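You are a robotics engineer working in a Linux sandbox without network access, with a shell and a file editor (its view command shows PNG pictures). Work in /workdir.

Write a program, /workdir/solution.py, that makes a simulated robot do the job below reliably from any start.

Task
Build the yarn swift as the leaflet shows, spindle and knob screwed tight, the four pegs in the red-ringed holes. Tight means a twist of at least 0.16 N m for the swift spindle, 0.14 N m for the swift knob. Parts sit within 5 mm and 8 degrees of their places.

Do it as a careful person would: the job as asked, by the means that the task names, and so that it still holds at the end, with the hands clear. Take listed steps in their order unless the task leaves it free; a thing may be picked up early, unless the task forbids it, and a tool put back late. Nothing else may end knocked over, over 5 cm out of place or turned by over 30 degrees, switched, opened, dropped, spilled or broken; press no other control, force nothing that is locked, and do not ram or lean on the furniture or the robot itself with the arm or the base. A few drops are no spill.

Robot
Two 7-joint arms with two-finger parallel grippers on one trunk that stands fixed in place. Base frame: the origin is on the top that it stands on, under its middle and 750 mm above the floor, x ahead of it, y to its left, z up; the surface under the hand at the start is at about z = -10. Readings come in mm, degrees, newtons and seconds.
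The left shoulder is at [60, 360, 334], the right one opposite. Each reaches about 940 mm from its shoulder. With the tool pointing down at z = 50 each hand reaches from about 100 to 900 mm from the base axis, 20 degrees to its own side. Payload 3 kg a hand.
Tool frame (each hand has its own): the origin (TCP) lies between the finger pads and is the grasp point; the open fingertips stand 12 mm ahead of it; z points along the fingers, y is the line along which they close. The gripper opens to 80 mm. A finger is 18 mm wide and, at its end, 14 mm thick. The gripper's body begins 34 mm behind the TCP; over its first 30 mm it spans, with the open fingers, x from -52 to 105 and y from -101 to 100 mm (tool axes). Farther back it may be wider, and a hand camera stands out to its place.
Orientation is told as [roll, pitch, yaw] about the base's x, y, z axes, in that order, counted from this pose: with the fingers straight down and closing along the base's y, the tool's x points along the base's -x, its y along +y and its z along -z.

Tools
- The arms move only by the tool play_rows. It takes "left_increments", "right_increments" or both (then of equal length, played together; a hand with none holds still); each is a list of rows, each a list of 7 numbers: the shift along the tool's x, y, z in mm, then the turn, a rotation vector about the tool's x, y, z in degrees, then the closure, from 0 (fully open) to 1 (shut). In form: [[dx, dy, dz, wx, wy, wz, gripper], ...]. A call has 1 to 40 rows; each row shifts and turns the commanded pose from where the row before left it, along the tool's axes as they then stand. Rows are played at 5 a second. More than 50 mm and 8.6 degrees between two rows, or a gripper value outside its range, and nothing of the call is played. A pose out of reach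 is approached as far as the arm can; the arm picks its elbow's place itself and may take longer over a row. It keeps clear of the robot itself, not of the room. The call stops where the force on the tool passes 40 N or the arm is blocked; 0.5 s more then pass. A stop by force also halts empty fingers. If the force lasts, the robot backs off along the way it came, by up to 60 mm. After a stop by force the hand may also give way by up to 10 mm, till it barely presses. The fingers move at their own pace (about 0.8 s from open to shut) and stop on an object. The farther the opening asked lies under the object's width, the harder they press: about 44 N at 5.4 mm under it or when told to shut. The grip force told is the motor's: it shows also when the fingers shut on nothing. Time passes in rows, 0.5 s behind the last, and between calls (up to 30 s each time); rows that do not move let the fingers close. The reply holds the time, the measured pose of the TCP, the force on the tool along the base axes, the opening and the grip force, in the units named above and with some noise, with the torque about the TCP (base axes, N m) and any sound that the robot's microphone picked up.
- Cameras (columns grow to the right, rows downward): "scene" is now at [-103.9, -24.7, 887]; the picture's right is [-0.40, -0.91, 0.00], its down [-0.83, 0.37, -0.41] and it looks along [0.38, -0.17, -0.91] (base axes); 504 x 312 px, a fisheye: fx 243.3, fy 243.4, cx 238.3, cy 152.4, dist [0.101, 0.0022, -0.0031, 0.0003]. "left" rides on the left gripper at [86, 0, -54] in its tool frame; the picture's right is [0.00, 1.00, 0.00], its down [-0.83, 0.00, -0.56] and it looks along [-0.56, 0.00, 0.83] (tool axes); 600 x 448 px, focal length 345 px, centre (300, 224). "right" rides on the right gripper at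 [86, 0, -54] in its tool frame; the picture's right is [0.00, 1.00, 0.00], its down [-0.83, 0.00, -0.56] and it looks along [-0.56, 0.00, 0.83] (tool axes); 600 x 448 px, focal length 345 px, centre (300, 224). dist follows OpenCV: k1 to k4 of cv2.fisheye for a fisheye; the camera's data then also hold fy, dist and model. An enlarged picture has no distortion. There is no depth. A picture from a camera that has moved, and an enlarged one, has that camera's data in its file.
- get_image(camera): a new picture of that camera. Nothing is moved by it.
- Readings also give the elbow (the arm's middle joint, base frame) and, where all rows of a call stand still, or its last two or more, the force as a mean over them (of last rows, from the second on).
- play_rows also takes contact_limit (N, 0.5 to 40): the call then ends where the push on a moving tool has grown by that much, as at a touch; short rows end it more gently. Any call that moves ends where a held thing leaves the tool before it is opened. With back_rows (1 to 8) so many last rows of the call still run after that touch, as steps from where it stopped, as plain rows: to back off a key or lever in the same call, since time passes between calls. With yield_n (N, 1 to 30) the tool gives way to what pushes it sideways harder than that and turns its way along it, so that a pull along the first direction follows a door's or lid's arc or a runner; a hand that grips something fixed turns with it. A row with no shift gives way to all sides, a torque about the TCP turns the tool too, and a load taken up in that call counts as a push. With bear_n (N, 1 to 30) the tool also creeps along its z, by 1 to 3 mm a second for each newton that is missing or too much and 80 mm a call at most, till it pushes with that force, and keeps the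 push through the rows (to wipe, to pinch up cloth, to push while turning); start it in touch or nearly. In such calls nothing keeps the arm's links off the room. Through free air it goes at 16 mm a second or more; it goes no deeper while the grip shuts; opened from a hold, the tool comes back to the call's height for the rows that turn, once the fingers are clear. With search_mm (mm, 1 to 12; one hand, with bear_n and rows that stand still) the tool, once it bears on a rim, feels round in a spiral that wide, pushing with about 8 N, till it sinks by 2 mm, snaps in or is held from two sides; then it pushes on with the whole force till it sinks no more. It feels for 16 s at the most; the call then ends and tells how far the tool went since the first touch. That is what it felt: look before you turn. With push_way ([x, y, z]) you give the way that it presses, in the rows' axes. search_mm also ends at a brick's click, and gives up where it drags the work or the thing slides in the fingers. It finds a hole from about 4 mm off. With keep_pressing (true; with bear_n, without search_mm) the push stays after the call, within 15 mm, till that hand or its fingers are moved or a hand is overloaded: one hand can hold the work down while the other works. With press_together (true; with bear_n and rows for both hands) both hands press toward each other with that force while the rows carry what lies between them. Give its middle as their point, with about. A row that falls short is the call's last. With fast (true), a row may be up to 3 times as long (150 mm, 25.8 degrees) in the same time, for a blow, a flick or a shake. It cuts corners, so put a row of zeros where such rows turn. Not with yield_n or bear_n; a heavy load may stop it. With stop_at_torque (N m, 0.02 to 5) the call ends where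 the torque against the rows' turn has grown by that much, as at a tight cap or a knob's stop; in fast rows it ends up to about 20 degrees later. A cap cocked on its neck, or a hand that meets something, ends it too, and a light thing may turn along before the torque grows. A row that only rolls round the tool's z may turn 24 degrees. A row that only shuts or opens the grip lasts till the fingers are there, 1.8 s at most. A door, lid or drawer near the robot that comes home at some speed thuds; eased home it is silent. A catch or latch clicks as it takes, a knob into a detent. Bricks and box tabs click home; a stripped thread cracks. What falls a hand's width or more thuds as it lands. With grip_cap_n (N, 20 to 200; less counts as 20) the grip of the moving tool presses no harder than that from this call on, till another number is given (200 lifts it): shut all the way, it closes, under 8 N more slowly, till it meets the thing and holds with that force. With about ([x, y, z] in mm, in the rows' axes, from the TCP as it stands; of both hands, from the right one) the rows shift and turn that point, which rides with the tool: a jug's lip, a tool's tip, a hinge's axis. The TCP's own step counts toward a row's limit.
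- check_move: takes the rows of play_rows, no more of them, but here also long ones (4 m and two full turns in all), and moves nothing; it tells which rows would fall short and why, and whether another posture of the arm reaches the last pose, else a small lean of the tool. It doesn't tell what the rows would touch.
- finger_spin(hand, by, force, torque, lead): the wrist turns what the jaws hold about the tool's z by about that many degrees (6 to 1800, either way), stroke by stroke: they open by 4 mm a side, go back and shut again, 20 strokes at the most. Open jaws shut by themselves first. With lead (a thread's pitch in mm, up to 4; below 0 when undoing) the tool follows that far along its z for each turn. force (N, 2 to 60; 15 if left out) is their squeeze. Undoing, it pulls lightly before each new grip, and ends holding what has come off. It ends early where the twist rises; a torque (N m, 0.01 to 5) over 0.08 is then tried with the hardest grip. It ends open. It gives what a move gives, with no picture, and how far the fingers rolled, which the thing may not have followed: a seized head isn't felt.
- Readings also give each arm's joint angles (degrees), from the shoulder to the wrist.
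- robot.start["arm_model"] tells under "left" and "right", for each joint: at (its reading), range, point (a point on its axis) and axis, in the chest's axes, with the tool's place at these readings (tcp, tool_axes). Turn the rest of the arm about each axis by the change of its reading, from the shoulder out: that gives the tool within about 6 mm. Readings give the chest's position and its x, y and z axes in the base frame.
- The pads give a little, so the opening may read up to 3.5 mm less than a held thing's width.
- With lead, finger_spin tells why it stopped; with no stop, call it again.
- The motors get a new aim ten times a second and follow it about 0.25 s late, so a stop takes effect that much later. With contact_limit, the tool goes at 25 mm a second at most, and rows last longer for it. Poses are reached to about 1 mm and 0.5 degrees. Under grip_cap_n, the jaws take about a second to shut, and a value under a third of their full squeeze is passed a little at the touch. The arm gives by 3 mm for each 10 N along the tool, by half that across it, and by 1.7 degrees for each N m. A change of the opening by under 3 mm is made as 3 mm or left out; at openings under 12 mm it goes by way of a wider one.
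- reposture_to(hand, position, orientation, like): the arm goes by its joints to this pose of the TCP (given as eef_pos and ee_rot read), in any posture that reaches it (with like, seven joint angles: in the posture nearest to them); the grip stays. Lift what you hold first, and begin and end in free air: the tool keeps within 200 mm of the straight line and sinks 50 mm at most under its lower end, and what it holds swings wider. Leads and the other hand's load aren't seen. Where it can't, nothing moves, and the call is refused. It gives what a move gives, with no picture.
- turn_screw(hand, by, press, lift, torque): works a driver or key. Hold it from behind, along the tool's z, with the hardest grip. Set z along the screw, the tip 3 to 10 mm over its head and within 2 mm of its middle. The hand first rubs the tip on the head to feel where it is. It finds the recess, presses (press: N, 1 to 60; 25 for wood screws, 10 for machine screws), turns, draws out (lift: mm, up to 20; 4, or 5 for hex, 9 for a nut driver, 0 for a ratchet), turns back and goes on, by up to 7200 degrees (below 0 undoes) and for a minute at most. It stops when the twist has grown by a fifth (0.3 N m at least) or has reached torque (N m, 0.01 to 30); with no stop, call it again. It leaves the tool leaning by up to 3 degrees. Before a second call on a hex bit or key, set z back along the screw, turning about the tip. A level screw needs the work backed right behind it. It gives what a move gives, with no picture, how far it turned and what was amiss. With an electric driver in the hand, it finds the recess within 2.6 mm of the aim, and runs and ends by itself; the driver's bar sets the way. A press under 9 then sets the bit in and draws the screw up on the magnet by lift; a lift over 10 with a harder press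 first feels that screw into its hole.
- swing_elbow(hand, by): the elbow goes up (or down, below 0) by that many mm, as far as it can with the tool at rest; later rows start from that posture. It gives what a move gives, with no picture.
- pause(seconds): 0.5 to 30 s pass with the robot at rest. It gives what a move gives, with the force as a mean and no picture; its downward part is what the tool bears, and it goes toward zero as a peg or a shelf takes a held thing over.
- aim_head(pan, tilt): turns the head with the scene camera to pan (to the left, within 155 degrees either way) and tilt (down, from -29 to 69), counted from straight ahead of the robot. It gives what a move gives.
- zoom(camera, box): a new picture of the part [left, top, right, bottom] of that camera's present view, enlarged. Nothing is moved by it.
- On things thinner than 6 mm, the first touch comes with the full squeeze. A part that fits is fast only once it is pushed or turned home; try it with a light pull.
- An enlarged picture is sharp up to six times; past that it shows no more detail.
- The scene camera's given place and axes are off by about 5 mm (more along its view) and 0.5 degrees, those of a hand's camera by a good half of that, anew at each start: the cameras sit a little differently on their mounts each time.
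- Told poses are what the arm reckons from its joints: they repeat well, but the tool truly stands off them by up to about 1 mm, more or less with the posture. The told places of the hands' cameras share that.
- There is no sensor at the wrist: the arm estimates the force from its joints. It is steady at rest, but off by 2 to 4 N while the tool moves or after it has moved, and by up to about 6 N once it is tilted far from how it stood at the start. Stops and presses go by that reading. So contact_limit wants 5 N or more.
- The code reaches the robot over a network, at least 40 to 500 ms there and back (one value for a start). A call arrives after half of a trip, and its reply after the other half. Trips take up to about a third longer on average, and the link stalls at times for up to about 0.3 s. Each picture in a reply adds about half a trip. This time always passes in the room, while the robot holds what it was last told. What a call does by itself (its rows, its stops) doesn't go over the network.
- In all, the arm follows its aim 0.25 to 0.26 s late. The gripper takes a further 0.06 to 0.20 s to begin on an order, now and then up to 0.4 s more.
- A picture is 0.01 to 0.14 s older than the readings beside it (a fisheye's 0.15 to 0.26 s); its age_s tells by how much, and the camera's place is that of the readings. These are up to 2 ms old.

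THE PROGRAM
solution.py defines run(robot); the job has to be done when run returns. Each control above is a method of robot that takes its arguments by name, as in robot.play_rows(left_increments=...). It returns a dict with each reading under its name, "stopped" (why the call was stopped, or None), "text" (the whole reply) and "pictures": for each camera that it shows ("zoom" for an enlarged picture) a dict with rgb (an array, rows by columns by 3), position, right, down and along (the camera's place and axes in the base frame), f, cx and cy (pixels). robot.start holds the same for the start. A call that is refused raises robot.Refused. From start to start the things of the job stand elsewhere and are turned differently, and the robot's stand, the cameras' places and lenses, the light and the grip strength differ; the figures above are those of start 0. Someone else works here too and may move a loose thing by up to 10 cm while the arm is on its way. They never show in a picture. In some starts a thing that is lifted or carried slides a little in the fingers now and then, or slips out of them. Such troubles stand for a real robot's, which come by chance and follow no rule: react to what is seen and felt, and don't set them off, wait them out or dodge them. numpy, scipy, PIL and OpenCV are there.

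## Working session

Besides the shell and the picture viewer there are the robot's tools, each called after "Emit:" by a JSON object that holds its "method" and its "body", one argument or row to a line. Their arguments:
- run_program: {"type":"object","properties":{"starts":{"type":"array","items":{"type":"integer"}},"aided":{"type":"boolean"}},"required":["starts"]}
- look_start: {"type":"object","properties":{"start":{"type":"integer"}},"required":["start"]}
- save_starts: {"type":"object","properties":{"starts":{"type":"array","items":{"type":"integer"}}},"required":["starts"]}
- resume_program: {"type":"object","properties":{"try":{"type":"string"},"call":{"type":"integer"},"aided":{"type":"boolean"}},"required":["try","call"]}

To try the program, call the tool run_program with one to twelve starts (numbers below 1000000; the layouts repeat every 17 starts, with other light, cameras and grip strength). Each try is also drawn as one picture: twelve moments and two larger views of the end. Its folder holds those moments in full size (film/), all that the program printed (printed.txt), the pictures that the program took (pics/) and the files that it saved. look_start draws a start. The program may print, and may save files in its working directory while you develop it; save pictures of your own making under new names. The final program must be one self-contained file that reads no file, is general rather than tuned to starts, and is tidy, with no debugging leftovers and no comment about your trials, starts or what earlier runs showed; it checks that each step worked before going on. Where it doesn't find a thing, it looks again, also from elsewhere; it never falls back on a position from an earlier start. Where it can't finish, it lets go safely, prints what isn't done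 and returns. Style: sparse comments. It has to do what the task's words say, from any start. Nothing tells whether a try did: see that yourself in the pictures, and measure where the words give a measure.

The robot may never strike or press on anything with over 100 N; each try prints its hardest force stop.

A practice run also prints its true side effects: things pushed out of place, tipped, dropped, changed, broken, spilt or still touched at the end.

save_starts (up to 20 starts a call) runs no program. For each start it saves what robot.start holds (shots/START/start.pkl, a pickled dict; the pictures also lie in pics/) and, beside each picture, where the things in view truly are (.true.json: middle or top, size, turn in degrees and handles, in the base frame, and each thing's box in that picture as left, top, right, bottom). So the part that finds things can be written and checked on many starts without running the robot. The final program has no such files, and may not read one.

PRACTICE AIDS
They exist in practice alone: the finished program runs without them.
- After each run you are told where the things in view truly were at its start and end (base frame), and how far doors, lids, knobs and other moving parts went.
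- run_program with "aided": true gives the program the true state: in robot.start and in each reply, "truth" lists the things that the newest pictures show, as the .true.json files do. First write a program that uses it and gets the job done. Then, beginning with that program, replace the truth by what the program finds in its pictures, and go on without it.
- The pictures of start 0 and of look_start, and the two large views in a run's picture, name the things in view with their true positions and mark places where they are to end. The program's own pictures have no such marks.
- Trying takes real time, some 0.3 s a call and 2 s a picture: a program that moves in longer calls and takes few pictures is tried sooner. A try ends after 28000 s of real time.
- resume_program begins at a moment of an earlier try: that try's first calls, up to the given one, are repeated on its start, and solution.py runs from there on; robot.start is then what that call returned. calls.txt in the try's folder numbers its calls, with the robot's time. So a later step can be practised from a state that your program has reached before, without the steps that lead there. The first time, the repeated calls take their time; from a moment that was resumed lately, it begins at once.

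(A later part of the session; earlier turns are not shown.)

```bash
cd /workdir; cat src/p5_arm.py src/p6_cell.py
```

```text
# ---------------------------------------------------------------- one arm

def shortest_way(postures, passable):
    """Indices that lead from the first posture to the second, or None; legs are only checked when needed."""
    length, checked = norm((postures[:, None] - postures) * [1, 1, 1, 1, .6, .6, .3], axis=-1) + 15, set()
    while True:
        before = dijkstra(length, indices=0, return_predecessors=True)[1]
        if before[1] < 0:
            return None
        way = [1]
        while way[0]:
            way.insert(0, before[way[0]])
        legs = set(zip(way, way[1:])) - checked
        if not legs:
            return way
        checked |= legs
        for i, j in legs:
            if not passable(postures[i], postures[j]):
                length[i, j] = length[j, i] = np.inf


class Arm:
    def __init__(self, cell, name):
        self.cell, self.name, self.side = cell, name, SIDES[name]
        self.linkage = Linkage(self.side)
        self.closure = float(np.clip(1 - self.gap / 80, 0, 1))
        self.load, self.hold, self.grip = None, None, None
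        self.trail, self.barred, self.last_route = [], [], []
        picture = cell.robot.start['pictures'][name]
        self.lens = {key: picture[key] for key in ('f', 'cx', 'cy')}
        self.size = np.array(picture['rgb'].shape[1::-1])
        self.mount = inv(self.tool) @ frame(picture['position'], picture['along'], np.array(picture['right']))
        self.mount_error = np.eye(4)

    def reading(self, key):
        return np.array(self.cell.readings[f'{self.name}_{key}'], float)

    @property
    def other(self):
        return next(arm for arm in self.cell.arms if arm is not self)

    @property
    def joints(self):
        return self.reading('joint angles')

    @property
    def gap(self):
        return float(self.reading('finger_gap'))

    @property
    def tool(self):
        turn = Rotation.from_euler('xyz', self.reading('ee_rot'), degrees=True)
        return shift(self.reading('eef_pos')) @ spin(turn.as_rotvec(degrees=True)) @ DOWN

    @property
    def gripping(self):
        return self.closure == 1 and self.gap > 4

    def tool_balls(self):
        load = [place_balls(self.hold, self.load.balls())] if self.load else []
        return np.vstack([HAND_BALLS, finger_balls(self.gap), *load])

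    def body(self, q=None):
        links, tool = self.linkage.balls(self.joints if q is None else q)
        return np.vstack([links[0], place_balls(tool[0], self.tool_balls())])

    # planning

    def crowding(self, q, carried, solids, other):
        """For each posture and ball: 0 with all the room it wants, 1 at a touch."""
        links, tool = self.linkage.balls(q)
        balls = np.hstack([links[:, 2:], place_balls(tool, carried)])
        room = np.minimum(solid_distance(balls[..., :3], solids), ball_distance(balls, other) - 10)
        first, last = links.shape[1] - 2, links.shape[1] - 2 + len(HAND_BALLS)
        room[:, first:] = np.minimum(room[:, first:], ball_distance(balls[:, first:], links[:, :3]) - 15)
        room[:, :last] = np.minimum(room[:, :last], balls[:, :last, 2] - self.cell.table)
        return np.maximum(1 - (room - balls[..., 3]) / balls[..., 4], 0)

    def reach(self, path, gap, solids, limit=np.inf, other=None, rolling=False):
        """The cost of running the tool through the poses of `path`, and the posture to begin in."""
        carried, solids = np.vstack([HAND_BALLS, finger_balls(gap)] + [ROLLING_BALLS] * rolling), solids + KEEP_OUT[self.side]
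        poses = [path[-1]] + [T for a, b in zip(path[::-1], path[-2::-1]) for T in between(a, b, 40, 20)[1:]]
        balls = place_balls(np.array(poses), carried)
        if (solid_distance(balls[..., :3], solids) - balls[..., 3] < .1 * balls[..., 4]).any():
            return np.inf, None
        q = self.linkage.postures(path[-1])
        q = q[np.argsort(strain(q))]
        q = q[np.unique(np.round(q[:, [0, 2]] / 25), axis=0, return_index=True)[1]] if len(q) else q
        q = q[np.argsort(strain(q))][:8]
        q = q[strain(q) < limit]
        if not len(q):
            return np.inf, None
        track, cost = [q], strain(q)
        for T in poses[1:]:
            q, miss = self.linkage.follow(q, T)
            swing = abs(q - track[-1]).max(1)
            cost = np.maximum(cost, strain(q) + np.where((miss < .5) & (swing < 30), 0, np.inf))
            track.append(q)
        other = self.other.body(REST) if other is None else other
        crowding = self.crowding(np.vstack(track), carried, solids, other).reshape(len(track), len(q), -1).max(0)
        cost = cost + 10 * (crowding ** 2).sum(1) + np.where(crowding.max(1) < .9, 0, np.inf)
        return cost.min() + 40 * sum(near(T, old, 60, 20) for T in path for old in self.barred), q[cost.argmin()]

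    def route(self, goal, floor, avoid):
        """Postures that lead to `goal` through free air."""
        carried, solids, other = self.tool_balls(), self.cell.solids() + KEEP_OUT[self.side], self.other.body()
        nodes = [self.joints, goal]
        for q, slant in itertools.product(nodes[:2], (0, 1)):
            T = self.linkage.chain(q)[2][0]
            for distance in (40, 80, 120, 160, 200, 240):
                q = self.linkage.follow(np.atleast_2d(q), shift(distance * unit(Z + slant * outward(T[:3, 3]))) @ T)[0][0]
                nodes.append(q)
        for q1, (q2, q4), share in itertools.product(range(-30, 91, 30), ((-35, 138), (-10, 118), (-25, 110)), (0, .5, 1)):
            nodes.append([q1, q2, 0, q4, 0, 180 - q2 - q4, goal[6] + share * (self.joints[6] - goal[6])])

        def tightness(track):
            balls = place_balls(self.linkage.chain(track)[2], carried)
            depth = floor - (balls[..., 2] - balls[..., 3]).min(1)
            return np.column_stack([self.crowding(track, carried, solids, other), depth / 60])

        def passable(a, b):
            track = np.linspace(a, b, 2 + int(abs(a - b).max() / 3))
            return all(abs(track - q).max(1).min() > 4 for q in avoid) and (tightness(track) <= allowed).all()

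        nodes, dice = np.array([*nodes, *self.last_route]), np.random.default_rng(0)
        allowed = np.maximum(tightness(nodes[:2]).max(0) + .05, .3)
        for scatter in (12, 25, 50, 0):
            usable = np.isfinite(strain(nodes)) & (tightness(nodes) <= allowed).all(1)
            nodes = nodes[usable | (np.arange(len(nodes)) < 2)]
            way = shortest_way(nodes, passable)
            if way:
                return nodes[way]
            nodes = np.vstack([nodes, *(nodes[:2, None] + dice.normal(0, scatter, (2, 60, 7)))])
        raise Setback(f'no free way for the {self.name} arm')

    # moving

    def travel(self, goal):
        """Goes to a posture, above all that stands on the table."""
        self.retreat()
        self.barred.append(self.linkage.chain(goal)[2][0])
        avoid = []
        for _ in range(3):
            way = self.route(goal, self.cell.floor, avoid)
            steps = [q for a, b in zip(way, way[1:]) for q in np.linspace(a, b, 2 + int(abs(a - b)[:6].max() / 45))[1:]]
            for q in steps:
                if not self.reposture(q):
                    avoid.append((self.joints + q) / 2)
                    break
            else:
                self.barred.pop()
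                self.last_route = way
                self.play([[0] * 6])
                return
        raise Setback(f'the {self.name} arm found no way')

    def reposture(self, q):
        T = self.linkage.chain(q)[2][0]
        angles = Rotation.from_matrix((T @ DOWN)[:3, :3]).as_euler('xyz', degrees=True)
        try:
            reply = self.cell.call('reposture_to', hand=self.name, position=T[:3, 3].tolist(),
                                   orientation=angles.tolist(), like=q.tolist())
        except self.cell.robot.Refused:
            return False
        if reply['stopped']:
            raise Setback(f'the {self.name} arm was stopped on its way')
        return abs(self.joints - q).max() < 25

    @property
    def parked(self):
        return abs(self.joints - REST).max() < 6

    def park(self):
        if not self.parked:
            self.travel(REST)

    def visit(self, goal):
        self.other.park()
        self.travel(goal)

    def play(self, rows, **options):
        """Plays rows of shift and turn at the present closure; tells why they stopped, if they did."""
        rows = [[*map(float, row), self.closure] for row in rows]
        for first in range(0, len(rows), 40):
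            reply = self.cell.call('play_rows', **{f'{self.name}_increments': rows[first:first + 40]}, **options)
            if reply['stopped']:
                return reply['stopped']
        return None

    def move(self, goal, step=30., **options):
        """Moves the tool in a straight line."""
        return self.trace(between(self.tool, goal, step, 7), **options)

    def trace(self, poses, **options):
        steps = [inv(a) @ b for a, b in zip(poses, poses[1:])]
        return self.play([[*T[:3, 3], *rotvec(T)] for T in steps] + [[0] * 6], **options)

    def go(self, goal, touch=10., exact=False):
        """Moves through air that should be free, and makes sure of arriving."""
        for _ in range(3):
            if near(self.tool, goal, *((.2, .15) if exact else (1.5, 1))):
                return
            start = self.tool
            if self.move(goal, contact_limit=touch):
                self.move(shift(unit(start[:3, 3] - goal[:3, 3]) * 10) @ self.tool)
                break
        if not near(self.tool, goal, 2, 1.5):
            self.barred.append(goal)
            raise Setback(f'the {self.name} hand did not get through')

    def lower(self, goal, force):
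        """Moves slowly down to a pose, or till something keeps on bearing the tool; tells how far short it stays."""
        short = np.inf
        while True:
            stopped = self.move(goal, 1.5, contact_limit=force)
            before, short = short, self.tool[2, 3] - goal[2, 3]
            if not stopped or short < 1.5 or short > before - .7:
                return min(short, before)

    def rise(self, height):
        self.move(shift(0, 0, height) @ self.tool)

    def retreat(self):
        """Goes back through the points that were marked on the way in."""
        while self.trail:
            self.move(shift(self.trail.pop() - self.tool[:3, 3]) @ self.tool, 15)

    def roll(self, angle, sink=0., **options):
        """Turns the tool clockwise about its own axis."""
        count = 1 + int(abs(angle) / 22)
        return self.play([[0, 0, sink / count, 0, 0, angle / count]] * count, **options)

    def wind(self, reading):
        self.roll(self.side * (self.joints[6] - reading))

    @property
    def roll_left(self):
        return self.side * (self.joints[6] - STROKE[self.side][1])

    def turn_about(self, point, angle, sink=0.):
        """Turns the tool clockwise about the upright line through a point."""
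        self.trace([shift(point - t * sink * Z) @ spin(Z, -t * angle) @ shift(-point) @ self.tool
                    for t in np.linspace(0, 1, 2 + int(abs(angle) / 8))])

    def open(self, gap):
        self.closure = float(np.clip(1 - gap / 80, 0, 1))
        self.play([[0] * 6] * 2)

    def shut(self, cap=200.):
        self.closure = 1.
        self.play([[0] * 6] * 3, grip_cap_n=cap)

    # looking

    def faces(self, point):
        p = carry(inv(self.tool @ self.mount), point)
        return (abs(p[:2]) < .9 * p[2] * self.size / 2 / self.lens['f']).all()

    def look(self, points=None, margin=15.):
        """A picture from the hand's camera, enlarged on the given points."""
        tool = self.tool
        box = np.array([[0, 0], self.size])
        if points is not None:
            p = carry(inv(tool @ self.mount), np.atleast_2d(points))
            depth = np.maximum(p[:, 2:], 30)
            uv = [self.lens['cx'], self.lens['cy']] + self.lens['f'] * (p[:, :2] + margin * np.array([[[-1]], [[1]]])) / depth
            low, high = np.clip(uv.min((0, 1)), 0, self.size), np.clip(uv.max((0, 1)), 0, self.size)
            half = self.size / 2 * max(((high - low) / self.size).max(), .22)
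            middle = np.clip((low + high) / 2, half, self.size - half)
            box = np.array([middle - half, middle + half])
        picture = self.cell.call('zoom', camera=self.name, box=np.round(box).astype(int).ravel().tolist())['pictures']['zoom']
        links = np.vstack([self.body()[:5], self.other.body()[:LINK_BALLS + len(HAND_BALLS)]])
        fingers = [solid for arm in self.cell.arms for solid in place_solids(arm.tool, finger_solids(arm.gap))]
        return View(picture, tool @ self.mount_error @ inv(tool), FIXTURES + fingers + ball_solids(links))


def adjust_mount(foot, sights, lens, gap):
    """Fits the foot and the error of a hand camera's mount to pictures of the foot and, last, of the finger pads.

    The unknowns: the foot's move (7), the mount's error (6) and the arm's drift at the far height (2).
    """
    def observe(x, start, chosen):
        for tool, view, far in chosen:
            def move(y):
                y = y + start
                subject = tool if far is None else shift(*(far * y[13:]), 0) @ nudge(foot.pose, y[:7])
                return inv(nudge(tool @ shift(lens), y[7:13])) @ subject
            edges = carry_edges(move(x), pad_edges(gap)) if far is None else view.expected_edges(foot, [], move(x))
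            yield view, edges, lambda y: view.pixels(carry(move(y) @ inv(move(x)), edges[:, :3]))

    def improve(start, chosen, spread, reach):
        x, score = solve(lambda x: observe(x, start, chosen), spread, reach)
        return start + x, score

    x, spread = np.zeros(15), [15, 15, 8, 0, 0, 0, .03, 3, 3, 3, .25, .25, .25, .5, .5]
    for reach in (20, 8, 4):
        x, _ = improve(x, sights[:-1], spread, reach)
    both = np.concatenate([sights[0][0][:3, 2], np.eye(15)[9, 3:]])
    x, _ = max((improve(x + depth * both, sights[-1:], [0] * 7 + [1] * 3 + [0] * 5, 2) for depth in range(-12, 13, 2)),
               key=lambda option: option[1])
    for reach in (3, 1.5):
        x, score = improve(x, sights, spread, reach)
    return foot.moved(nudge(foot.pose, x[:7]), score), nudge(shift(lens), x[7:13])

# ---------------------------------------------------------------- the robot and what it knows

AREA = np.array([(-200., -900.), (850., 900.)])
# The table stands in a corner of the room.
WALLS = [brick((TOP[0] - 20, -2000, -500), (900, 2000, 2000)), brick((-900, -1500, -500), (900, -TOP[1] - 250, 2000))]
LIKELY, SURE = .36, .47


class Cell:
    def __init__(self, robot):
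        self.robot, self.readings = robot, robot.start
        self.things, self.built, self.stands, self.mirages = [], [], [], []
        self.lost, self.top, self.walls = {}, None, []
        self.table, self.scale, self.floor = -5., 1., 300.
        self.head_error = np.eye(4)
        self.arms = [Arm(self, name) for name in SIDES]

    def call(self, name, **arguments):
        reply = getattr(self.robot, name)(**arguments)
        if 'left_eef_pos' in reply:
            self.readings = reply
            for arm in self.arms:
                if arm.load:
                    arm.load.pose = arm.tool @ arm.hold
        return reply

    def seen_solids(self, skip=()):
        return FIXTURES + [solid for thing in self.things if thing not in skip for solid in thing.solids()]

    def solids(self, skip=()):
        return self.seen_solids([*skip] + [arm.load for arm in self.arms]) + self.stands + self.walls

    def on_table(self, points, margin=0.):
        return (abs(carry(inv(self.top), points)) < TOP - margin)[..., :2].all(-1)

    def park(self):
        for arm in sorted(self.arms, key=lambda arm: -arm.side * arm.tool[1, 3]):
            arm.park()

    def overview(self):
        """The table from the head, put together from enlarged pictures."""
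        self.park()
        self.call('aim_head', pan=0, tilt=68)
        whole = self.call('get_image', camera='scene')['pictures']['scene']
        size, middle = np.array(whole['rgb'].shape[1::-1]), np.array([whole['cx'], whole['cy']])
        boxes = [(-.9, -.7, .9, .45)] + [(u - .28, v - .19, u + .28, v + .19) for u in (-.5, .5, 0) for v in (.2, -.15)]
        picture = dict(whole, f=850., cx=850., cy=650., rgb=np.zeros((1050, 1700, 3), np.uint8))
        for box in boxes:
            box = np.clip(middle + whole['f'] * np.reshape(box, (2, 2)), 0, size)
            part = self.call('zoom', camera='scene', box=np.round(box).astype(int).ravel().tolist())['pictures']['zoom']
            k = picture['f'] / part['f']
            warp = np.array([[k, 0, picture['cx'] - .5 - k * (part['cx'] - .5)], [0, k, picture['cy'] - .5 - k * (part['cy'] - .5)]])
            cv2.warpAffine(part['rgb'], warp, (1700, 1050), picture['rgb'], cv2.INTER_LINEAR, cv2.BORDER_TRANSPARENT)
        return View(picture, self.head_error, [solid for arm in self.arms for solid in ball_solids(arm.body())])

    def vantage(self, point, distance):
        """The arm and the posture that suit best for a look at a point."""
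        best, solids = (np.inf, None, None), self.solids()
        around = [solid for solid in solids if solid_distance(point, [solid]) > 0]
        for slant, turn, arm in itertools.product((25, 12, 40), range(0, 360, 45), self.arms):
            extra = .3 * abs(slant - 25) + 3 * arm.parked
            camera = shift(point) @ spin(Z, turn) @ DOWN @ spin(Y, -slant) @ shift(0, 0, -distance) @ spin(Z, 90)
            if extra < best[0] and solid_distance(np.linspace(point, camera[:3, 3], 40)[4:], around).min() > 12:
                cost, q = arm.reach([camera @ inv(arm.mount)], 80, solids, best[0] - extra)
                best = cheapest([best, (cost + extra, arm, q)])
        return best[1:]

    def peer(self, point, distance):
        """Aims a hand's camera at a point; returns that arm, or None where neither can."""
        for _ in range(3):
            arm, q = self.vantage(point, distance)
            with suppress(Setback):
                if arm:
                    arm.visit(q)
                return arm
        return None

    def outlooks(self, spots=()):
        """Pictures of the table: from a hand at the given spots, from the head, then piece by piece from the hands."""
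        def glances(points):
            for point in points:
                arm = self.peer(np.append(point[:2], self.table + 50), 420)
                if arm:
                    yield arm.look()

        yield from glances(spots)
        view = self.overview()
        if self.top is None:
            self.top = find_top(view)
            self.walls = place_solids(self.top, WALLS)
        yield view
        yield from glances(carry(self.top, [(x, y, 0) for y in (0, -430, 430) for x in (150, -200)]))

    def refine(self, view, thing, solids, reach):
        """A copy of a loose thing, moved to where it fits the picture best."""
        tip = 6 if thing.kind == 'knob' and lean(thing.pose) > 45 else 1 if thing.kind in ('peg', 'leaflet') else .1
        growth = 0 if self.built else .05
        pivot = shift(*thing.middle[:2], self.table if growth else thing.spot[2])
        return thing.moved(*fit(view, [thing], [reach * 2, reach * 2, .4, tip, tip, 4, growth], reach, pivot, solids))

    def candidates(self, view, kind, rest, solids, area=AREA, count=10):
        """The likeliest places of a kind of thing that rests in a given way, the best first."""
        form, T, step, slack = rest
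        coarse, spots = (np.mgrid[area[0, 0]:area[1, 0]:pitch, area[0, 1]:area[1, 1]:pitch, :1].reshape(3, -1).T
                         + self.table * Z for pitch in (20, 1.3 * slack))
        coarse = coarse[self.on_table(coarse, 35) & view.frames(coarse, -20)] + 12 * Z
        seen = cKDTree(coarse[~view.hides(coarse + unit(view.eye - coarse) * 15, view.blockers + solids), :2])
        thing = Thing(kind, form, scaled(T, self.scale), self.scale)

        def free(points):
            return seen.query(points[..., :2], distance_upper_bound=25)[0] < 25

        spots = spots[free(spots)]
        if not thing.is_bar:
            moves = search(view, thing, np.arange(0, 360, step), spots, slack, count)
        elif lean(T) < 45:
            rings = [T[:3, 3] for T in search(view, Thing('ring', 'ring', np.eye(4), self.scale), [0], spots, 2., 40)]
            rings.sort(key=lambda ring: -redness(view, ring + 22 * self.scale * Z, self.scale))
            moves = [T for ring in rings[:count // 2]
                     for T in search(view, thing, np.arange(0, 360, step), ring[None], slack, 1)]
        else:
            streaks = find_streaks(view, self.table + 18, self.scale, lambda grid: free(grid) & (solid_distance(grid, solids) > 8))
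            moves = [T @ shift(along, 0, -18) @ spin(Z, turn) for T in streaks
                     for along in range(-45, 46, 15) for turn in range(0, 360, step)]
        sizes = (.95, 1, 1.05) if not self.built else (1,)
        found = [self.refine(view, thing.moved(move * [size, size, size, 1]), solids, 2 * slack)
                 for move in moves for size in sizes]
        for guess in found:
            edges = guess.edges(view.eye, 6)[:, :3]
            shown = view.frames(edges) & ~view.hides(edges, view.blockers + solids)
            apart = solid_distance(guess.middle, solids) > 3 and (solid_distance(edges, solids) < -3).sum() < .1 * len(edges)
            guess.score *= apart and self.on_table(guess.middle, 35) and shown.mean() ** .4
        return sorted((guess for guess in found if guess.score > LIKELY), key=lambda guess: -guess.score)

    def track(self, arm, thing):
        """Brings a loose thing's pose up to date with the hand's camera; returns the picture if it was seen."""
        solids, guess = self.seen_solids([thing]), thing
        for again in (False, True):
            if again:
                area = thing.middle[:2] + [[-270], [270]]
                guesses = self.guesses(arm.look(thing.middle, 190), thing.kind, RESTS[thing.kind], solids, area, 6)
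                if not guesses:
                    break
                guess = guesses[0]
            view = arm.look(guess.spine, 45)
            found = self.refine(view, guess, solids, 7)
            if found.score > SURE:
                thing.form, thing.pose, thing.score = found.form, found.pose, found.score
                return view
        return None

    def guesses(self, view, kind, rests, solids, area=AREA, count=10):
        found = [(guess.score + .1 * (rest is RESTS[kind][0]) - norm(guess.middle - self.lost.get(kind, guess.middle)) / 2500, guess)
                 for rest in rests for guess in self.candidates(view, kind, rest, solids, area, count)]
        return [guess for _, guess in sorted(found, key=lambda entry: -entry[0])]

    def discover(self, view, kind, rests):
        """A thing of this kind that the picture suggests and a close look bears out, and the arm that looked."""
        tried = 0
        for guess in self.guesses(view, kind, rests, self.seen_solids()):
            if tried < 2 and not any(old.form == guess.form and norm(old.middle - guess.middle) < 30 for old in self.mirages):
                tried += 1
                self.mirages.append(guess)
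                arm = self.peer(guess.middle, 300)
                close = arm and self.track(arm, guess)
                if close:
                    guess.paleness = paleness(close, guess)
                    return self.mirages.pop(), arm
        return None, None

    def survey(self, kinds):
        """Looks for those of the listed things whose places are not known."""
        views, fresh = [], self.outlooks([*self.lost.values()])

        def pictures():
            yield from list(views)
            for view in fresh:
                views.append(view)
                yield view

        for count, kind in enumerate(kinds, 1):
            if len(self.every(kind)) != kinds[:count].count(kind) - 1:
                continue
            rounds = [RESTS[kind]] if kind in self.lost else [RESTS[kind][:1], RESTS[kind]]
            for view, rests in ((view, rests) for rests in rounds for view in pictures()):
                thing, arm = self.discover(view, kind, rests)
                if thing:
                    self.things.append(thing)
                    self.lost.pop(kind, None)
                    if kind in kinds[count:]:
                        views.insert(0, arm.look())
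                    break

    def leave_stand(self, thing):
        self.stands += place_solids(thing.pose, STANDS.get(thing.form, []), thing.scale)
        thing.form = thing.kind

    def forget(self, thing):
        self.leave_stand(thing)
        self.things.remove(thing)
        self.lost[thing.kind] = thing.middle
        self.mirages = []

    def every(self, kind):
        return [thing for thing in self.things if thing.kind == kind]

    def orient(self):
        """Finds the leaflet and the foot; the foot tells the kit's size, the table's height and the cameras' errors."""
        self.things, self.head_error, sighted = [], np.eye(4), {}
        for view in self.outlooks():
            for kind in [kind for kind in ('leaflet', 'foot') if kind not in sighted]:
                for guess in self.candidates(view, kind, RESTS[kind][0], self.seen_solids())[:1]:
                    if guess.score > SURE:
                        self.things.append(guess)
                        sighted[kind] = view.eye
            if len(sighted) == 2:
                break
        if 'foot' not in sighted:
            raise Setback('the foot was not found')
        foot, eye = self.every('foot')[0], sighted['foot']
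        measures = [measure for measure in (self.calibrate(arm, foot) for arm in self.arms) if measure]
        if not measures:
            raise Setback('the foot is out of reach')
        self.table, self.scale = np.mean([(measure.spot[2], measure.scale) for measure in measures], axis=0)
        seen = eye + (foot.spot - eye) * self.scale / foot.scale
        foot.pose, foot.scale = shift(*measures[-1].spot[:2], self.table), self.scale
        if eye[2] > 750:
            self.head_error = shift(foot.spot - seen)
        self.built, self.floor = [foot], self.table + 140

    def calibrate(self, arm, foot):
        """Measures the foot and how the hand's camera really sits, from two heights and four rolls of the wrist."""
        top = foot.at(0, 0, 70)
        options = []
        for slant, turn, roll in itertools.product((0, 12, 24, -15, -30), (0, -40, 40), (0, 180)):
            aim = shift(top) @ spin(Z, heading(top - arm.linkage.shoulder) + turn) @ spin(Y, slant) @ spin(Z, roll) @ DOWN
            cost, q = arm.reach([aim @ shift(0, 0, -230), aim @ shift(0, 0, -80)], 24, self.solids(), rolling=True)
            options.append((cost + .2 * abs(slant), q))
        cost, q = min(options, key=lambda option: option[0])
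        if cost == np.inf:
            return None
        arm.mount_error = np.eye(4)
        arm.open(24)
        arm.visit(np.append(q[:6], 90))
        foot, sights = self.refine(arm.look(foot.middle, 130), foot, [], 24), []
        if foot.score < SURE:
            raise Setback('the foot is not where it was seen')
        for far, reading in ((1, 90), (1, -90), (0, -180), (0, 0)):
            arm.wind(reading)
            if len(sights) == 2:
                arm.go(arm.tool @ shift(0, 0, 150), 15)
            arm.play([[0] * 6])
            sights.append((arm.tool, arm.look(foot.middle, 105), far))
        sights.append((arm.tool, arm.look(carry(arm.tool, pad_edges(arm.gap)[:, :3]), 12), None))
        foot, arm.mount_error = adjust_mount(foot, sights, arm.mount[:3, 3], arm.gap)
        if foot.score < SURE:
            raise Setback(f'the {arm.name} camera could not be set true')
        return foot
```

```bash
cd /workdir; cat src/p7_handling.py
```

```text
# ---------------------------------------------------------------- taking and carrying

# Where the jaws may take a part: offset along its x, height, width between the pads, the hand's roll round x and its tilts.
GRIPS = {
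    'spindle': [(0, 101, 12, 0, (0,)), (0, 42, 36, 0, (-90, -75, -105, -120)), (0, 30, 36, 0, (105, 120)),
                (0, 52, 36, 0, (-90, -75, -60, 90, 75, 60))],
    'washer': [(0, 9, 56, 0, (0, 12, -12))],
    'knob': [(0, 26, 32, 0, (0, 15, -15, 30)), (0, 23, 32, 0, (-45,))],
    'peg': [(0, 89, 13, 0, (0, 15, -15, 30, -30, 45, -45)), (0, 48, 13, 0, (-90, 90, -120, 120))],
}
GRIPS['dark arm'] = GRIPS['pale arm'] = [(36, 15, 30, 0, (0,)), (46, 15, 30, 0, (0, 15, -15, -30)),
                                         (46, 11, 22, 90, (0, -15)), (46, 11, 22, -90, (0, -15)), (46, 7, 30, 180, (0, -15))]
# How far over its seat a held part leaves that seat in the camera's sight.
SIGHT = {'spindle': 55, 'washer': 80, 'dark arm': 60, 'pale arm': 60, 'knob': 32, 'peg': 42}
SCREWED = ('spindle', 'knob')
DETOUR, GRIP_CAP = 120., 38.
Grip = namedtuple('Grip', 'pose width opening cost')
Option = namedtuple('Option', 'cost arm grip pose path aside posture', defaults=[np.inf] + [None] * 6)


def grips(thing):
    s = thing.scale
    return [Grip(shift(x * s, 0, height * s) @ spin(X, roll) @ DOWN @ spin(Y, tilt), width * s,
                 min(width * s + 22, 80), 4 * rank + .5 * abs((tilt + 45) % 90 - 45))
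            for rank, (x, height, width, roll, tilts) in enumerate(GRIPS[thing.kind]) for tilt in tilts]


def alike(thing, pose):
    """The poses in which a part looks as it does in this one."""
    return [pose @ spin(Z, angle) for angle in range(0, 360, 180 if thing.is_bar else 30)]


def facing(thing, pose, model):
    """The turn about its own z that leaves a part's pose as good as it is and makes it face as the model does."""
    angle = heading((inv(pose) @ model)[:3, 0])
    return spin(Z, 180 * round(angle / 180) if thing.is_bar else angle)


def paths(point, low, high):
    """Ways down to a point, as offsets from it, with their costs: straight, slanting in under a shoulder, or short."""
    out = outward(point)
    return [([high * Z, low * Z], 0), ([.6 * high * out + .75 * high * Z, low * Z], 8),
            ([.8 * high * out + (low + 15) * Z, low * Z], 16), ([(low + 25) * Z, low * Z], 24)]


class Handling(Cell):
    def approach(self, arm, grip, thing, poses, ways, solids, sidesteps=(0 * Z,)):
        """The best way for an arm to come down on a part in one of the poses, at first aside by one of the sidesteps."""
        best = Option()
        for (path, extra), pose, aside in itertools.product(ways, poses, sidesteps):
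            tool, extra, aside = pose @ grip.pose, extra + grip.cost, pose[:3, :3] @ aside
            if extra >= best.cost or abs(tool[2, 1]) > .15 or lean(tool @ DOWN) > 50:
                continue
            balls, stops = place_balls(pose, thing.balls()), [path[0] + aside, path[1] + aside, path[1]]
            swept = balls[:, :3] + np.linspace(stops[:2], stops[1:], 6).reshape(-1, 1, 3)
            if (solid_distance(swept, solids) > balls[:, 3]).all():
                cost, q = arm.reach([shift(stop) @ tool for stop in stops] + [tool], grip.opening, solids, best.cost - extra)
                best = cheapest([best, Option(cost + extra, arm, grip, pose, path, aside, q)])
        return best

    def delivery(self, arm, grip, thing, seat):
        """The best way for an arm that has this grip on a part to bring it to its seat."""
        solids, extra = self.solids([thing] + self.every('spindle')), 0
        if solid_distance((thing.pose @ grip.pose @ arm.mount)[:3, 3], thing.solids()) < 18:
            return Option()
        if thing.kind in SCREWED:
            axial = grips(thing)[0]
            extra = min(arm.reach([pose @ axial.pose], axial.opening, solids, rolling=True)[0] for pose in alike(thing, seat)[::4])
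            if extra == np.inf:
                return Option()
        ways = paths(seat[:3, 3], SIGHT[thing.kind], 100)
        sidesteps = [75 * Y, -75 * Y] if thing.is_bar else [grip.pose[:3, 2] * [-60, -60, 0]]
        option = self.approach(arm, grip, thing, alike(thing, seat), ways, solids, sidesteps)
        return option._replace(cost=option.cost + 2 * extra)

    def pickup(self, thing, seat):
        """The best way to take a part, if possible such that the same hand can fit it."""
        best, top = Option(), max(thing.edges(thing.spot + 1e3 * Z, 4)[:, 2])
        for grip, arm in itertools.product(grips(thing), self.arms):
            if 2 * grip.cost < best.cost:
                ways = paths(thing.spot, max(top - (thing.pose @ grip.pose)[2, 3], 6) + 21, 170)
                option = self.approach(arm, grip, thing, alike(thing, thing.pose), ways, self.solids([thing]))
                if option.cost < best.cost:
                    onward = self.delivery(arm, grip, thing, seat).cost
                    if onward > DETOUR:
                        onward = DETOUR + min(self.delivery(arm.other, grips(thing)[0], thing, seat).cost, DETOUR)
                    best = cheapest([best, option._replace(cost=option.cost + onward)])
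        return best

    def close_on(self, arm, thing, grip):
        arm.shut(GRIP_CAP)
        if not -4 < arm.gap - grip.width < 2.5:
            arm.open(grip.opening)
            raise Setback(f'the jaws missed the {thing.kind}')
        arm.load, arm.hold, arm.grip = thing, inv(grip.pose), grip

    def release(self, arm):
        arm.load = None
        arm.open(arm.grip.opening)

    def take(self, thing, option):
        _, arm, grip, thing.pose, path, _, posture = option

        def grasp():
            tool = thing.pose @ grip.pose
            return shift(0, 0, max(self.table + .7 + abs(tool[2, :3]) @ [9, 0, 12] - tool[2, 3], 0)) @ tool

        arm.open(grip.opening)
        arm.visit(posture)
        for offset in path:
            arm.go(shift(offset) @ grasp())
            if arm.faces(thing.middle) and not self.track(arm, thing):
                self.forget(thing)
                raise Setback(f'the {thing.kind} is gone')
            if not near(thing.pose, option.pose, 10, 8):
                raise Setback(f'the {thing.kind} has moved')
            arm.trail.append(grasp()[:3, 3] + offset)
        arm.go(shift(path[-1]) @ grasp(), exact=True)
        arm.go(grasp(), 8, exact=True)
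        self.close_on(arm, thing, grip)
        arm.hold = inv(grasp()) @ thing.pose
        self.leave_stand(thing)
        arm.retreat()

    def inspect(self, arm, viewer=None):
        """Sees how the part now sits between an arm's fingers; tells whether that is about as expected."""
        thing, tool, expected = arm.load, arm.tool, arm.hold
        if not arm.gripping:
            raise Setback(f'the {thing.kind} slipped out')
        thing.pose = tool @ expected
        spread = [2, 2, 2, 1, 2, 1] if viewer else [2, .3, 2, .5, 2, .5]

        def refit(guess, margin, starts=lambda view: [np.eye(4)]):
            view = (viewer or arm).look(guess.spine[:3 if thing.kind == 'peg' and not viewer else None], margin)
            return guess.moved(*fit(view, [guess], spread, 3, tool, starts=starts(view)))

        def slides(view):
            spots, centred = carry(tool, np.mgrid[-15:16:1.5, :1, -15:19:1.5].reshape(3, -1).T), shift(-tool[:3, 3])
            return [np.eye(4)] + [move @ centred for turns in np.arange(-62, 63, 2).reshape(7, -1)
                                  for move in search(view, thing.moved(centred), turns, spots, 1.2, 2, tool[:3, 1])]

        found = refit(thing, 28)
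        if found.score < .65:
            slid = refit(thing, 70, slides)
            if not near(slid.pose, found.pose, 1.5, 1.5):
                found = max(found, refit(slid, 28), key=lambda guess: guess.score + .06 * (guess is found))
        if found.score < .3:
            raise Setback(f'the {thing.kind} is not seen in the hand')
        thing.pose, thing.score, arm.hold = found.pose, found.score, inv(tool) @ found.pose
        return near(inv(arm.hold), inv(expected), 8, 6)

    def hand_over(self, giver):
        """Passes a part to the other hand, which takes it by its top; tells whether there was room for that."""
        thing, taker, grip = giver.load, giver.other, grips(giver.load)[0]
        solids, back, best = self.solids(), shift(0, 0, -80), (np.inf, None, None)
        spots = [(380, 0, 330), (330, 0, 420), (420, 80, 420)]
        for tilt, spot, turn in itertools.product((45, 20, 85), spots, range(0, 360, 90)):
            tool = shift(spot) @ spin(X, -tilt * giver.side) @ spin(Z, turn) @ DOWN
            _, toward, up = (tool @ giver.hold)[:3, 2]
            if up < -.2 or toward * taker.side < .2 or best[0] < 15:
                continue
            cost, q = giver.reach([tool @ back, tool], giver.grip.opening, solids)
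            if cost < best[0]:
                q = giver.linkage.follow(q[None], tool)[0][0]
                body = giver.body(q)[:-len(thing.balls())]
                for pose in alike(thing, tool @ giver.hold):
                    more, posture = taker.reach([pose @ grip.pose @ back, pose @ grip.pose], grip.opening, solids, other=body)
                    best = cheapest([best, (cost + more, q, posture)])
        if best[0] == np.inf:
            return False
        giver.visit(best[1])
        taker.open(grip.opening)
        taker.travel(best[2])
        for distance in (45, 0):
            if not self.inspect(giver, taker):
                raise Setback(f'the {thing.kind} slid in the fingers')
            taker.trail.append(taker.tool[:3, 3])
            thing.pose = thing.pose @ facing(thing, thing.pose, taker.tool @ inv(grip.pose))
            taker.go(thing.pose @ grip.pose @ shift(0, 0, -distance), 12, exact=True)
        self.close_on(taker, thing, grip)
        self.release(giver)
        giver.move(giver.tool @ back)
        taker.trail = []
        giver.park()
        return True

    def set_down(self, arm, seat):
        """Lays the held part on the table, where it can be taken anew with a grip that suits its seat."""
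        thing, solids, foot = arm.load, self.solids(), self.built[0]
        grip = arm.grip._replace(pose=inv(arm.hold))
        rests = [scaled(T, self.scale) for form, T, _, _ in RESTS[thing.kind] if form == thing.kind]
        rests = [shift(0, 0, T[2, 3]) @ spin(Z, turn) @ spin(rotvec(T)) for T in rests
                 for turn in range(0, 360, 45 if thing.is_bar or lean(T) > 45 else 360)]
        spots = np.mgrid[160:561:40, -480:481:40, :1].reshape(3, -1).T + self.table * Z
        spots = spots[self.on_table(spots, 230 if thing.is_bar else 130)]
        away = norm(spots - foot.spot, axis=1)
        room = np.minimum(solid_distance(spots + 20 * Z, solids), away - 190)
        options = []
        for spot in spots[np.argsort(.1 * away - np.minimum(room, 100))]:
            poses = [shift(spot) @ T for T in rests]
            poses = [pose for T in poses if solid_distance(carry(T, thing.balls()[:, :3]), solids).min() > 45
                     for pose in alike(thing, T)]
            option = self.approach(arm, grip, thing, poses, paths(spot, 40, 170)[:1], solids)
            if option.arm:
                thing.pose = option.pose
                options.append(option._replace(cost=option.cost + min(self.pickup(thing, seat).cost, 500)))
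            if len(options) == 5:
                break
        option = cheapest(options, Option())
        if not option.arm:
            raise Setback(f'no room to set the {thing.kind} down')
        arm.visit(option.posture)
        for offset in option.path:
            arm.go(shift(offset) @ option.pose @ grip.pose)
            arm.trail.append(arm.tool[:3, 3])
        arm.lower(shift(0, 0, -.5) @ option.pose @ grip.pose, 6)
        self.release(arm)
        thing.pose = option.pose
        arm.retreat()
```

```bash
cd /workdir; cat src/p8_job.py
```

```text
# ---------------------------------------------------------------- the job

ORDER = ['spindle', 'washer', 'dark arm', 'pale arm', 'knob'] + ['peg'] * 4
# Over the table: where a part's underside ends up, and where it begins to enter.
HEIGHTS = {'spindle': (56, 70), 'washer': (141.3, 181), 'dark arm': (145.3, 181), 'pale arm': (145.3, 181),
           'knob': (169.3, 181), 'peg': (151.3, 167.3)}
# The thread's pitch, its length, and the twist that is asked for.
THREADS = {'spindle': (1.5, 10, .16), 'knob': (1.25, 7.7, .14)}
FIRST_TURN, SCREW_GRIP, SEATED, PATIENCE = 240., 30., 2.5, 12


class Job(Handling):
    def __init__(self, robot):
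        super().__init__(robot)
        self.cross, self.holes, self.threaded = 0., [0, 90, 180, 270], None

    def loose(self, kind):
        return [thing for thing in self.every(kind) if thing not in self.built]

    def seat(self, kind, hole=None):
        """Where a part belongs, as the swift now stands."""
        middle = shift(self.built[0].at(0, 0, HEIGHTS[kind][0]))
        if kind == 'peg':
            return middle @ spin(Z, self.cross + (self.holes[0] if hole is None else hole)) @ shift(Bar.RINGED * self.scale, 0, 0)
        return middle @ spin(Z, self.cross + 90 * (kind == 'pale arm'))

    def tell_bars_apart(self):
        bars = sorted(self.loose('dark arm') + self.loose('pale arm'), key=lambda bar: bar.paleness)
        if len(bars) == 2 and all(lean(bar.pose) < 10 for bar in bars):
            for bar, kind in zip(bars, ('dark arm', 'pale arm')):
                bar.kind = bar.form = kind

    def choose_cross(self):
        """Settles the angle of the arms that leaves the most room for what follows; tells whether the knob stays in reach."""
        real, options = self.things, []
        parts = [thing for kind in ORDER[2:5] for thing in self.loose(kind)]
        pegs = sorted(self.loose('peg'), key=lambda peg: -solid_distance(peg.middle, FIXTURES[4:]))
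        for self.cross in range(0, 180, 15):
            self.things, cost, knob_free = list(real), 0, True
            for thing, hole in zip(parts + pegs, [0] * len(parts) + self.holes):
                if cost > cheapest(options)[0]:
                    break
                placed = Thing(thing.kind, thing.kind, self.seat(thing.kind, hole), thing.scale)
                effort = min(self.pickup(thing, placed.pose).cost, 60 if thing.kind == 'knob' else 400)
                cost += effort
                knob_free &= thing.kind != 'knob' or effort < 60
                self.things.remove(thing)
                if thing.is_bar:
                    cost += np.maximum(60 - solid_distance(placed.spine[[0, -1]], self.solids(parts + pegs)), 0).sum()
                self.things.append(placed)
            options.append((cost, self.cross, knob_free))
        self.things = real
        _, self.cross, knob_free = cheapest(options)
        return knob_free

    @property
    def hub(self):
        return shift(self.built[0].at(0, 0, 145))

    def tipped(self, angle):
        """The move by which the cross tips, within its play, toward the next peg's hole."""
        return nudge(self.hub @ spin(Z, self.cross + self.holes[0]), [0, 0, 0, 0, angle, 0])

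    def watch(self, arm, kind):
        """Brings the swift's place and the angle of its arms up to date; returns the picture and a part's seat in it."""
        marks = [thing for thing in self.built if thing.kind == 'spindle' or thing.is_bar] or self.built
        seat, (tip, tips) = self.seat(kind), (1, (0, 3, -3)) if kind == 'peg' else (.05, (0,))
        view = arm.look(seat[:3, 3] + 16 * Z, {'spindle': 70, 'pale arm': 55}.get(kind, 40))
        move, score = fit(view, marks, [3, 3, .1, tip, tip, 3], 5, self.hub, self.seen_solids(marks), map(self.tipped, tips))
        if score < .35:
            self.find_swift(arm)
            raise Setback('the swift is not where it was')
        seen = move @ seat
        self.follow_swift(shift(*seen[:2, 3], 0) @ spin(Z, heading(move[:3, 0])) @ shift(*-seat[:2, 3], 0))
        return view, seen

    def follow_swift(self, move):
        for thing in self.built:
            thing.pose = move @ thing.pose
        self.cross += heading(move[:3, 0])

    def find_swift(self, arm):
        """Looks from higher up where the foot stands and how far the arms have spun."""
        arm.retreat()
        foot, view, solids = self.built[0], arm.look(), self.seen_solids(self.built)
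        for found in self.candidates(view, 'foot', RESTS['foot'][0], solids, foot.spot[:2] + [[-130], [130]], 4)[:1]:
            self.follow_swift(shift(*(found.spot - foot.spot)[:2], 0))
        bars = [thing for thing in self.built if thing.is_bar]
        if bars:
            starts = [nudge(self.hub, [0, 0, 0, 0, 0, angle]) for angle in range(-44, 45, 4)]
            move, score = fit(view, bars, [1, 1, 0, 0, 0, 3], 7, self.hub, solids, starts)
            if score > .3:
                self.follow_swift(move)

    def measure(self, view, seat, thing, heights=(0, 4, 8, 12)):
        """How far a part stands proud of its seat; infinite if it is not seen there."""
        tip, turn = 3 if thing.kind == 'peg' else 1 if thing.is_bar else .3, 2 * thing.is_bar
        guess = Thing(thing.kind, thing.kind, seat, self.scale)
        move, thing.score = fit(view, [guess], [.4, .4, 3, tip, tip, turn], 3, shift(guess.at(0, 0, 12)),
                                self.seen_solids([thing]), [shift(0, 0, height) for height in heights])
        if thing.score < .3:
            return np.inf
        thing.pose = move @ seat
        return thing.spot[2] - seat[2, 3]

    def bring(self, thing):
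        """Gets a part into a hand that can fit it; returns the way to its seat."""
        passed = False
        for _ in range(5):
            seat = self.seat(thing.kind)
            arm = next((arm for arm in self.arms if arm.load is thing), None) or self.fetch(thing, seat)
            self.inspect(arm)
            option = self.delivery(arm, arm.grip._replace(pose=inv(arm.hold)), thing, seat)
            if option.cost < DETOUR:
                return option
            worthwhile = self.delivery(arm.other, grips(thing)[0], thing, seat).cost < DETOUR or lean(arm.hold @ DOWN) > 55
            passed = worthwhile and not passed and self.hand_over(arm)
            if not passed:
                self.set_down(arm, seat)
        raise Setback(f'the {thing.kind} cannot be brought to its place')

    def fetch(self, thing, seat):
        option = self.pickup(thing, seat)
        if not option.arm:
            raise Setback(f'the {thing.kind} cannot be reached')
        self.take(thing, option)
        return option.arm

    def carrying(self, arm, offset):
        """The tool's pose that puts the held part at an offset from its seat."""
        seat = self.seat(arm.load.kind)
        return shift(offset) @ seat @ facing(arm.load, seat, arm.tool @ arm.hold) @ inv(arm.hold)

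    def insert(self, thing, option):
        """Lines the held part up by sight and lowers it till it sits, or till its thread is about to take."""
        arm, kind = option.arm, thing.kind
        arm.visit(option.posture)
        for last, offset in enumerate(option.path):
            arm.go(self.carrying(arm, offset + option.aside))
            arm.trail.append(self.carrying(arm, offset)[:3, 3])
            if not self.inspect(arm):
                raise Setback(f'the {kind} slid in the fingers')
            if last or arm.faces(option.pose[:3, 3]):
                view, seat = self.watch(arm, kind)
        if kind == 'peg':
            holes = carry(seat, np.array([(x - Bar.RINGED, 0, 16) for x in Bar.HOLES]) * self.scale)
            if Bar.HOLES[np.argmax([redness(view, hole, self.scale) for hole in holes])] != Bar.RINGED:
                raise Setback('the hole under the peg has no red ring')
        gap = np.diff(HEIGHTS[kind])[0] * self.scale
        if kind in SCREWED:
            arm.go(self.carrying(arm, (gap + 20) * Z))
            arm.turn_about(self.seat(kind)[:3, 3], -max(self.first_turn(arm) - arm.roll_left, 0))
        rest, beyond = (THREADS[kind][1] * self.scale, 2.5) if kind in SCREWED else (1., 1.)
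        for aside in np.vstack([0 * Z, circle(1.3, 0, 1)[::2, :3]]):
            arm.go(self.carrying(arm, aside + (gap + 6) * Z), exact=True)
            short = arm.lower(self.carrying(arm, aside + (rest - beyond) * Z), 7)
            if not arm.gripping:
                break
            if short < beyond + 2:
                return
        arm.barred.append(arm.tool)
        raise Setback(f'the {kind} did not go in')

    @staticmethod
    def first_turn(arm):
        return FIRST_TURN if lean(arm.hold @ DOWN) < 4 else 0

    def press_home(self, arm, thing):
        """Lets go of an inserted part and sees that it is seated; pushes it harder if not."""
        for force in (15, 20, 25):
            if thing.kind == 'peg':
                arm.move(self.tipped(4) @ self.carrying(arm, -(5 + .3 * force) * Z), 1.5, contact_limit=force)
                arm.move(self.carrying(arm, -Z), 2, contact_limit=12)
            elif force > 15:
                arm.lower(self.carrying(arm, -2 * Z), force / 2)
            self.release(arm)
            held, thing.pose = thing.pose, self.seat(thing.kind)
            proud = self.measure(*self.watch(arm, thing.kind), thing)
            if proud < SEATED + .1 * (force - 20):
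                return
            self.close_on(arm, thing, arm.grip)
            arm.hold = inv(arm.tool) @ shift(0, 0, thing.spot[2] - held[2, 3]) @ held
        raise Setback(f'the {thing.kind} did not go home')

    def start_thread(self, arm, thing):
        turn = self.first_turn(arm)
        arm.turn_about(self.seat(thing.kind)[:3, 3], turn, THREADS[thing.kind][0] * turn / 360)
        self.release(arm)
        self.threaded = thing

    def screw(self, thing):
        """Turns a part down its thread, until the fingers slip on it with more than the twist asked for."""
        kind, s, seat = thing.kind, self.scale, self.seat(thing.kind)
        pitch, length, wanted = THREADS[kind]
        height, width = (125 * s - 33, 36 * s) if kind == 'spindle' else (26 * s, 32 * s)
        arm, proud = self.hover(thing, seat), thing.spot[2] - seat[2, 3]
        for _ in range(16):
            arm.open(width + 20)
            arm.wind(STROKE[arm.side][0])
            proud = self.measure(arm.look(thing.spine, 32), seat, thing, (proud - 3, proud, proud + 3))
            if proud > length * s + 4:
                self.threaded = None
                raise Setback(f'the {kind} has come off its thread')
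            arm.go(frame(seat[:3, 3] + (proud + height + 3) * Z, -Z, arm.tool[:3, 0]), 8, exact=True)
            arm.move(shift(0, 0, -3) @ arm.tool, 1.5, contact_limit=6)
            arm.shut(SCREW_GRIP)
            stroke = arm.roll_left - (160 if proud < .4 else 0)
            stiff = arm.roll(stroke, np.clip(proud, 0, pitch * stroke / 360), stop_at_torque=.45)
            if (stiff or proud < 1.2) and self.twist(arm, wanted + .04) > wanted:
                if proud < SEATED:
                    self.threaded = None
                    return
                arm.shut(SCREW_GRIP)
                arm.wind(STROKE[arm.side][0])
        raise Setback(f'the {kind} did not get tight')

    def hover(self, thing, seat):
        """An empty hand that points straight down on a part on its thread."""
        for arm in self.arms:
            if arm.trail and lean(arm.tool @ DOWN) < 4:
                return arm
        option = cheapest(self.delivery(arm, grips(thing)[0], thing, seat) for arm in self.arms)
        if not option.arm:
            raise Setback(f'the {thing.kind} cannot be reached')
        option.arm.visit(option.posture)
        option.arm.open(60)
        for offset in option.path:
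            option.arm.go(shift(offset + 10 * Z) @ option.pose @ option.grip.pose)
            option.arm.trail.append(option.arm.tool[:3, 3])
        return option.arm

    def twist(self, arm, wanted):
        """The twist that the gripped part withstands, read as the drop in torque when the jaws let go."""
        drops, opening = [0], arm.gap + 20
        while max(drops) < wanted and len(drops) <= (3 if max(drops) < .07 else 12):
            if arm.roll_left < 30:
                arm.open(opening)
                arm.wind(STROKE[arm.side][0])
            arm.shut(SCREW_GRIP)
            arm.roll(20, stop_at_torque=.5)
            for _ in range(3):
                arm.roll(.12)
            loaded = arm.reading('torque')[2]
            arm.open(opening)
            drops.append(loaded - arm.reading('torque')[2])
        return max(drops)

    def add(self, kind):
        if not self.loose(kind):
            self.mirages = []
            raise Setback(f'the {kind} was not found')
        if kind == 'dark arm' and not any(arm.load for arm in self.arms):
            self.tell_bars_apart()
            if not self.choose_cross():
                self.set_down(self.fetch(self.loose('knob')[0], self.seat('knob')), self.seat('knob'))
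                self.choose_cross()
        for arm in self.arms:
            if arm.load and arm.load.kind != kind:
                self.set_down(arm, self.seat(arm.load.kind))
        thing = self.threaded or next((arm.load for arm in self.arms if arm.load), None) or min(
            self.loose(kind), key=lambda thing: self.pickup(thing, self.seat(kind)).cost)
        if not self.threaded:
            option = self.bring(thing)
            self.insert(thing, option)
            (self.start_thread if kind in SCREWED else self.press_home)(option.arm, thing)
        if self.threaded:
            self.screw(thing)
        thing.pose = self.seat(kind)
        self.built.append(thing)
        if kind == 'peg':
            self.holes.pop(0)

    def recover(self):
        """Lets go of what is no longer held and backs out."""
        for arm in self.arms:
            if arm.load:
                arm.play([[0] * 6] * 4)
                if not arm.gripping:
                    self.forget(arm.load)
                    arm.load = None
            if not arm.load and arm.closure == 1:
                arm.open(arm.gap + 20)
            arm.retreat()

    def build(self):
        for arm in self.arms:
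            arm.rise(max(340 - arm.tool[2, 3], 0))
        setbacks = 0
        while len(self.built) <= len(ORDER):
            try:
                if not self.built:
                    self.orient()
                self.survey(ORDER)
                self.add(ORDER[len(self.built) - 1])
                setbacks = 0
            except Setback:
                setbacks += 1
                if setbacks > PATIENCE:
                    raise
            finally:
                self.recover()

    def withdraw(self):
        """Puts down what is still held and takes the hands out of the way."""
        for arm in self.arms:
            with suppress(Setback):
                if arm.load:
                    self.set_down(arm, self.seat(arm.load.kind))
            if arm.load:
                arm.trail.append(arm.tool[:3, 3])
                arm.lower(shift(0, 0, self.table - arm.tool[2, 3]) @ arm.tool, 6)
                self.release(arm)
                arm.retreat()
        with suppress(Setback):
            self.park()


def run(robot):
    job = Job(robot)
    try:
        job.build()
        print('The swift is built.')
    except (Setback, robot.Refused) as reason:
        print(f'Stopped: {reason}. Not fitted: {", ".join(ORDER[max(len(job.built) - 1, 0):])}.')
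    job.withdraw()
```

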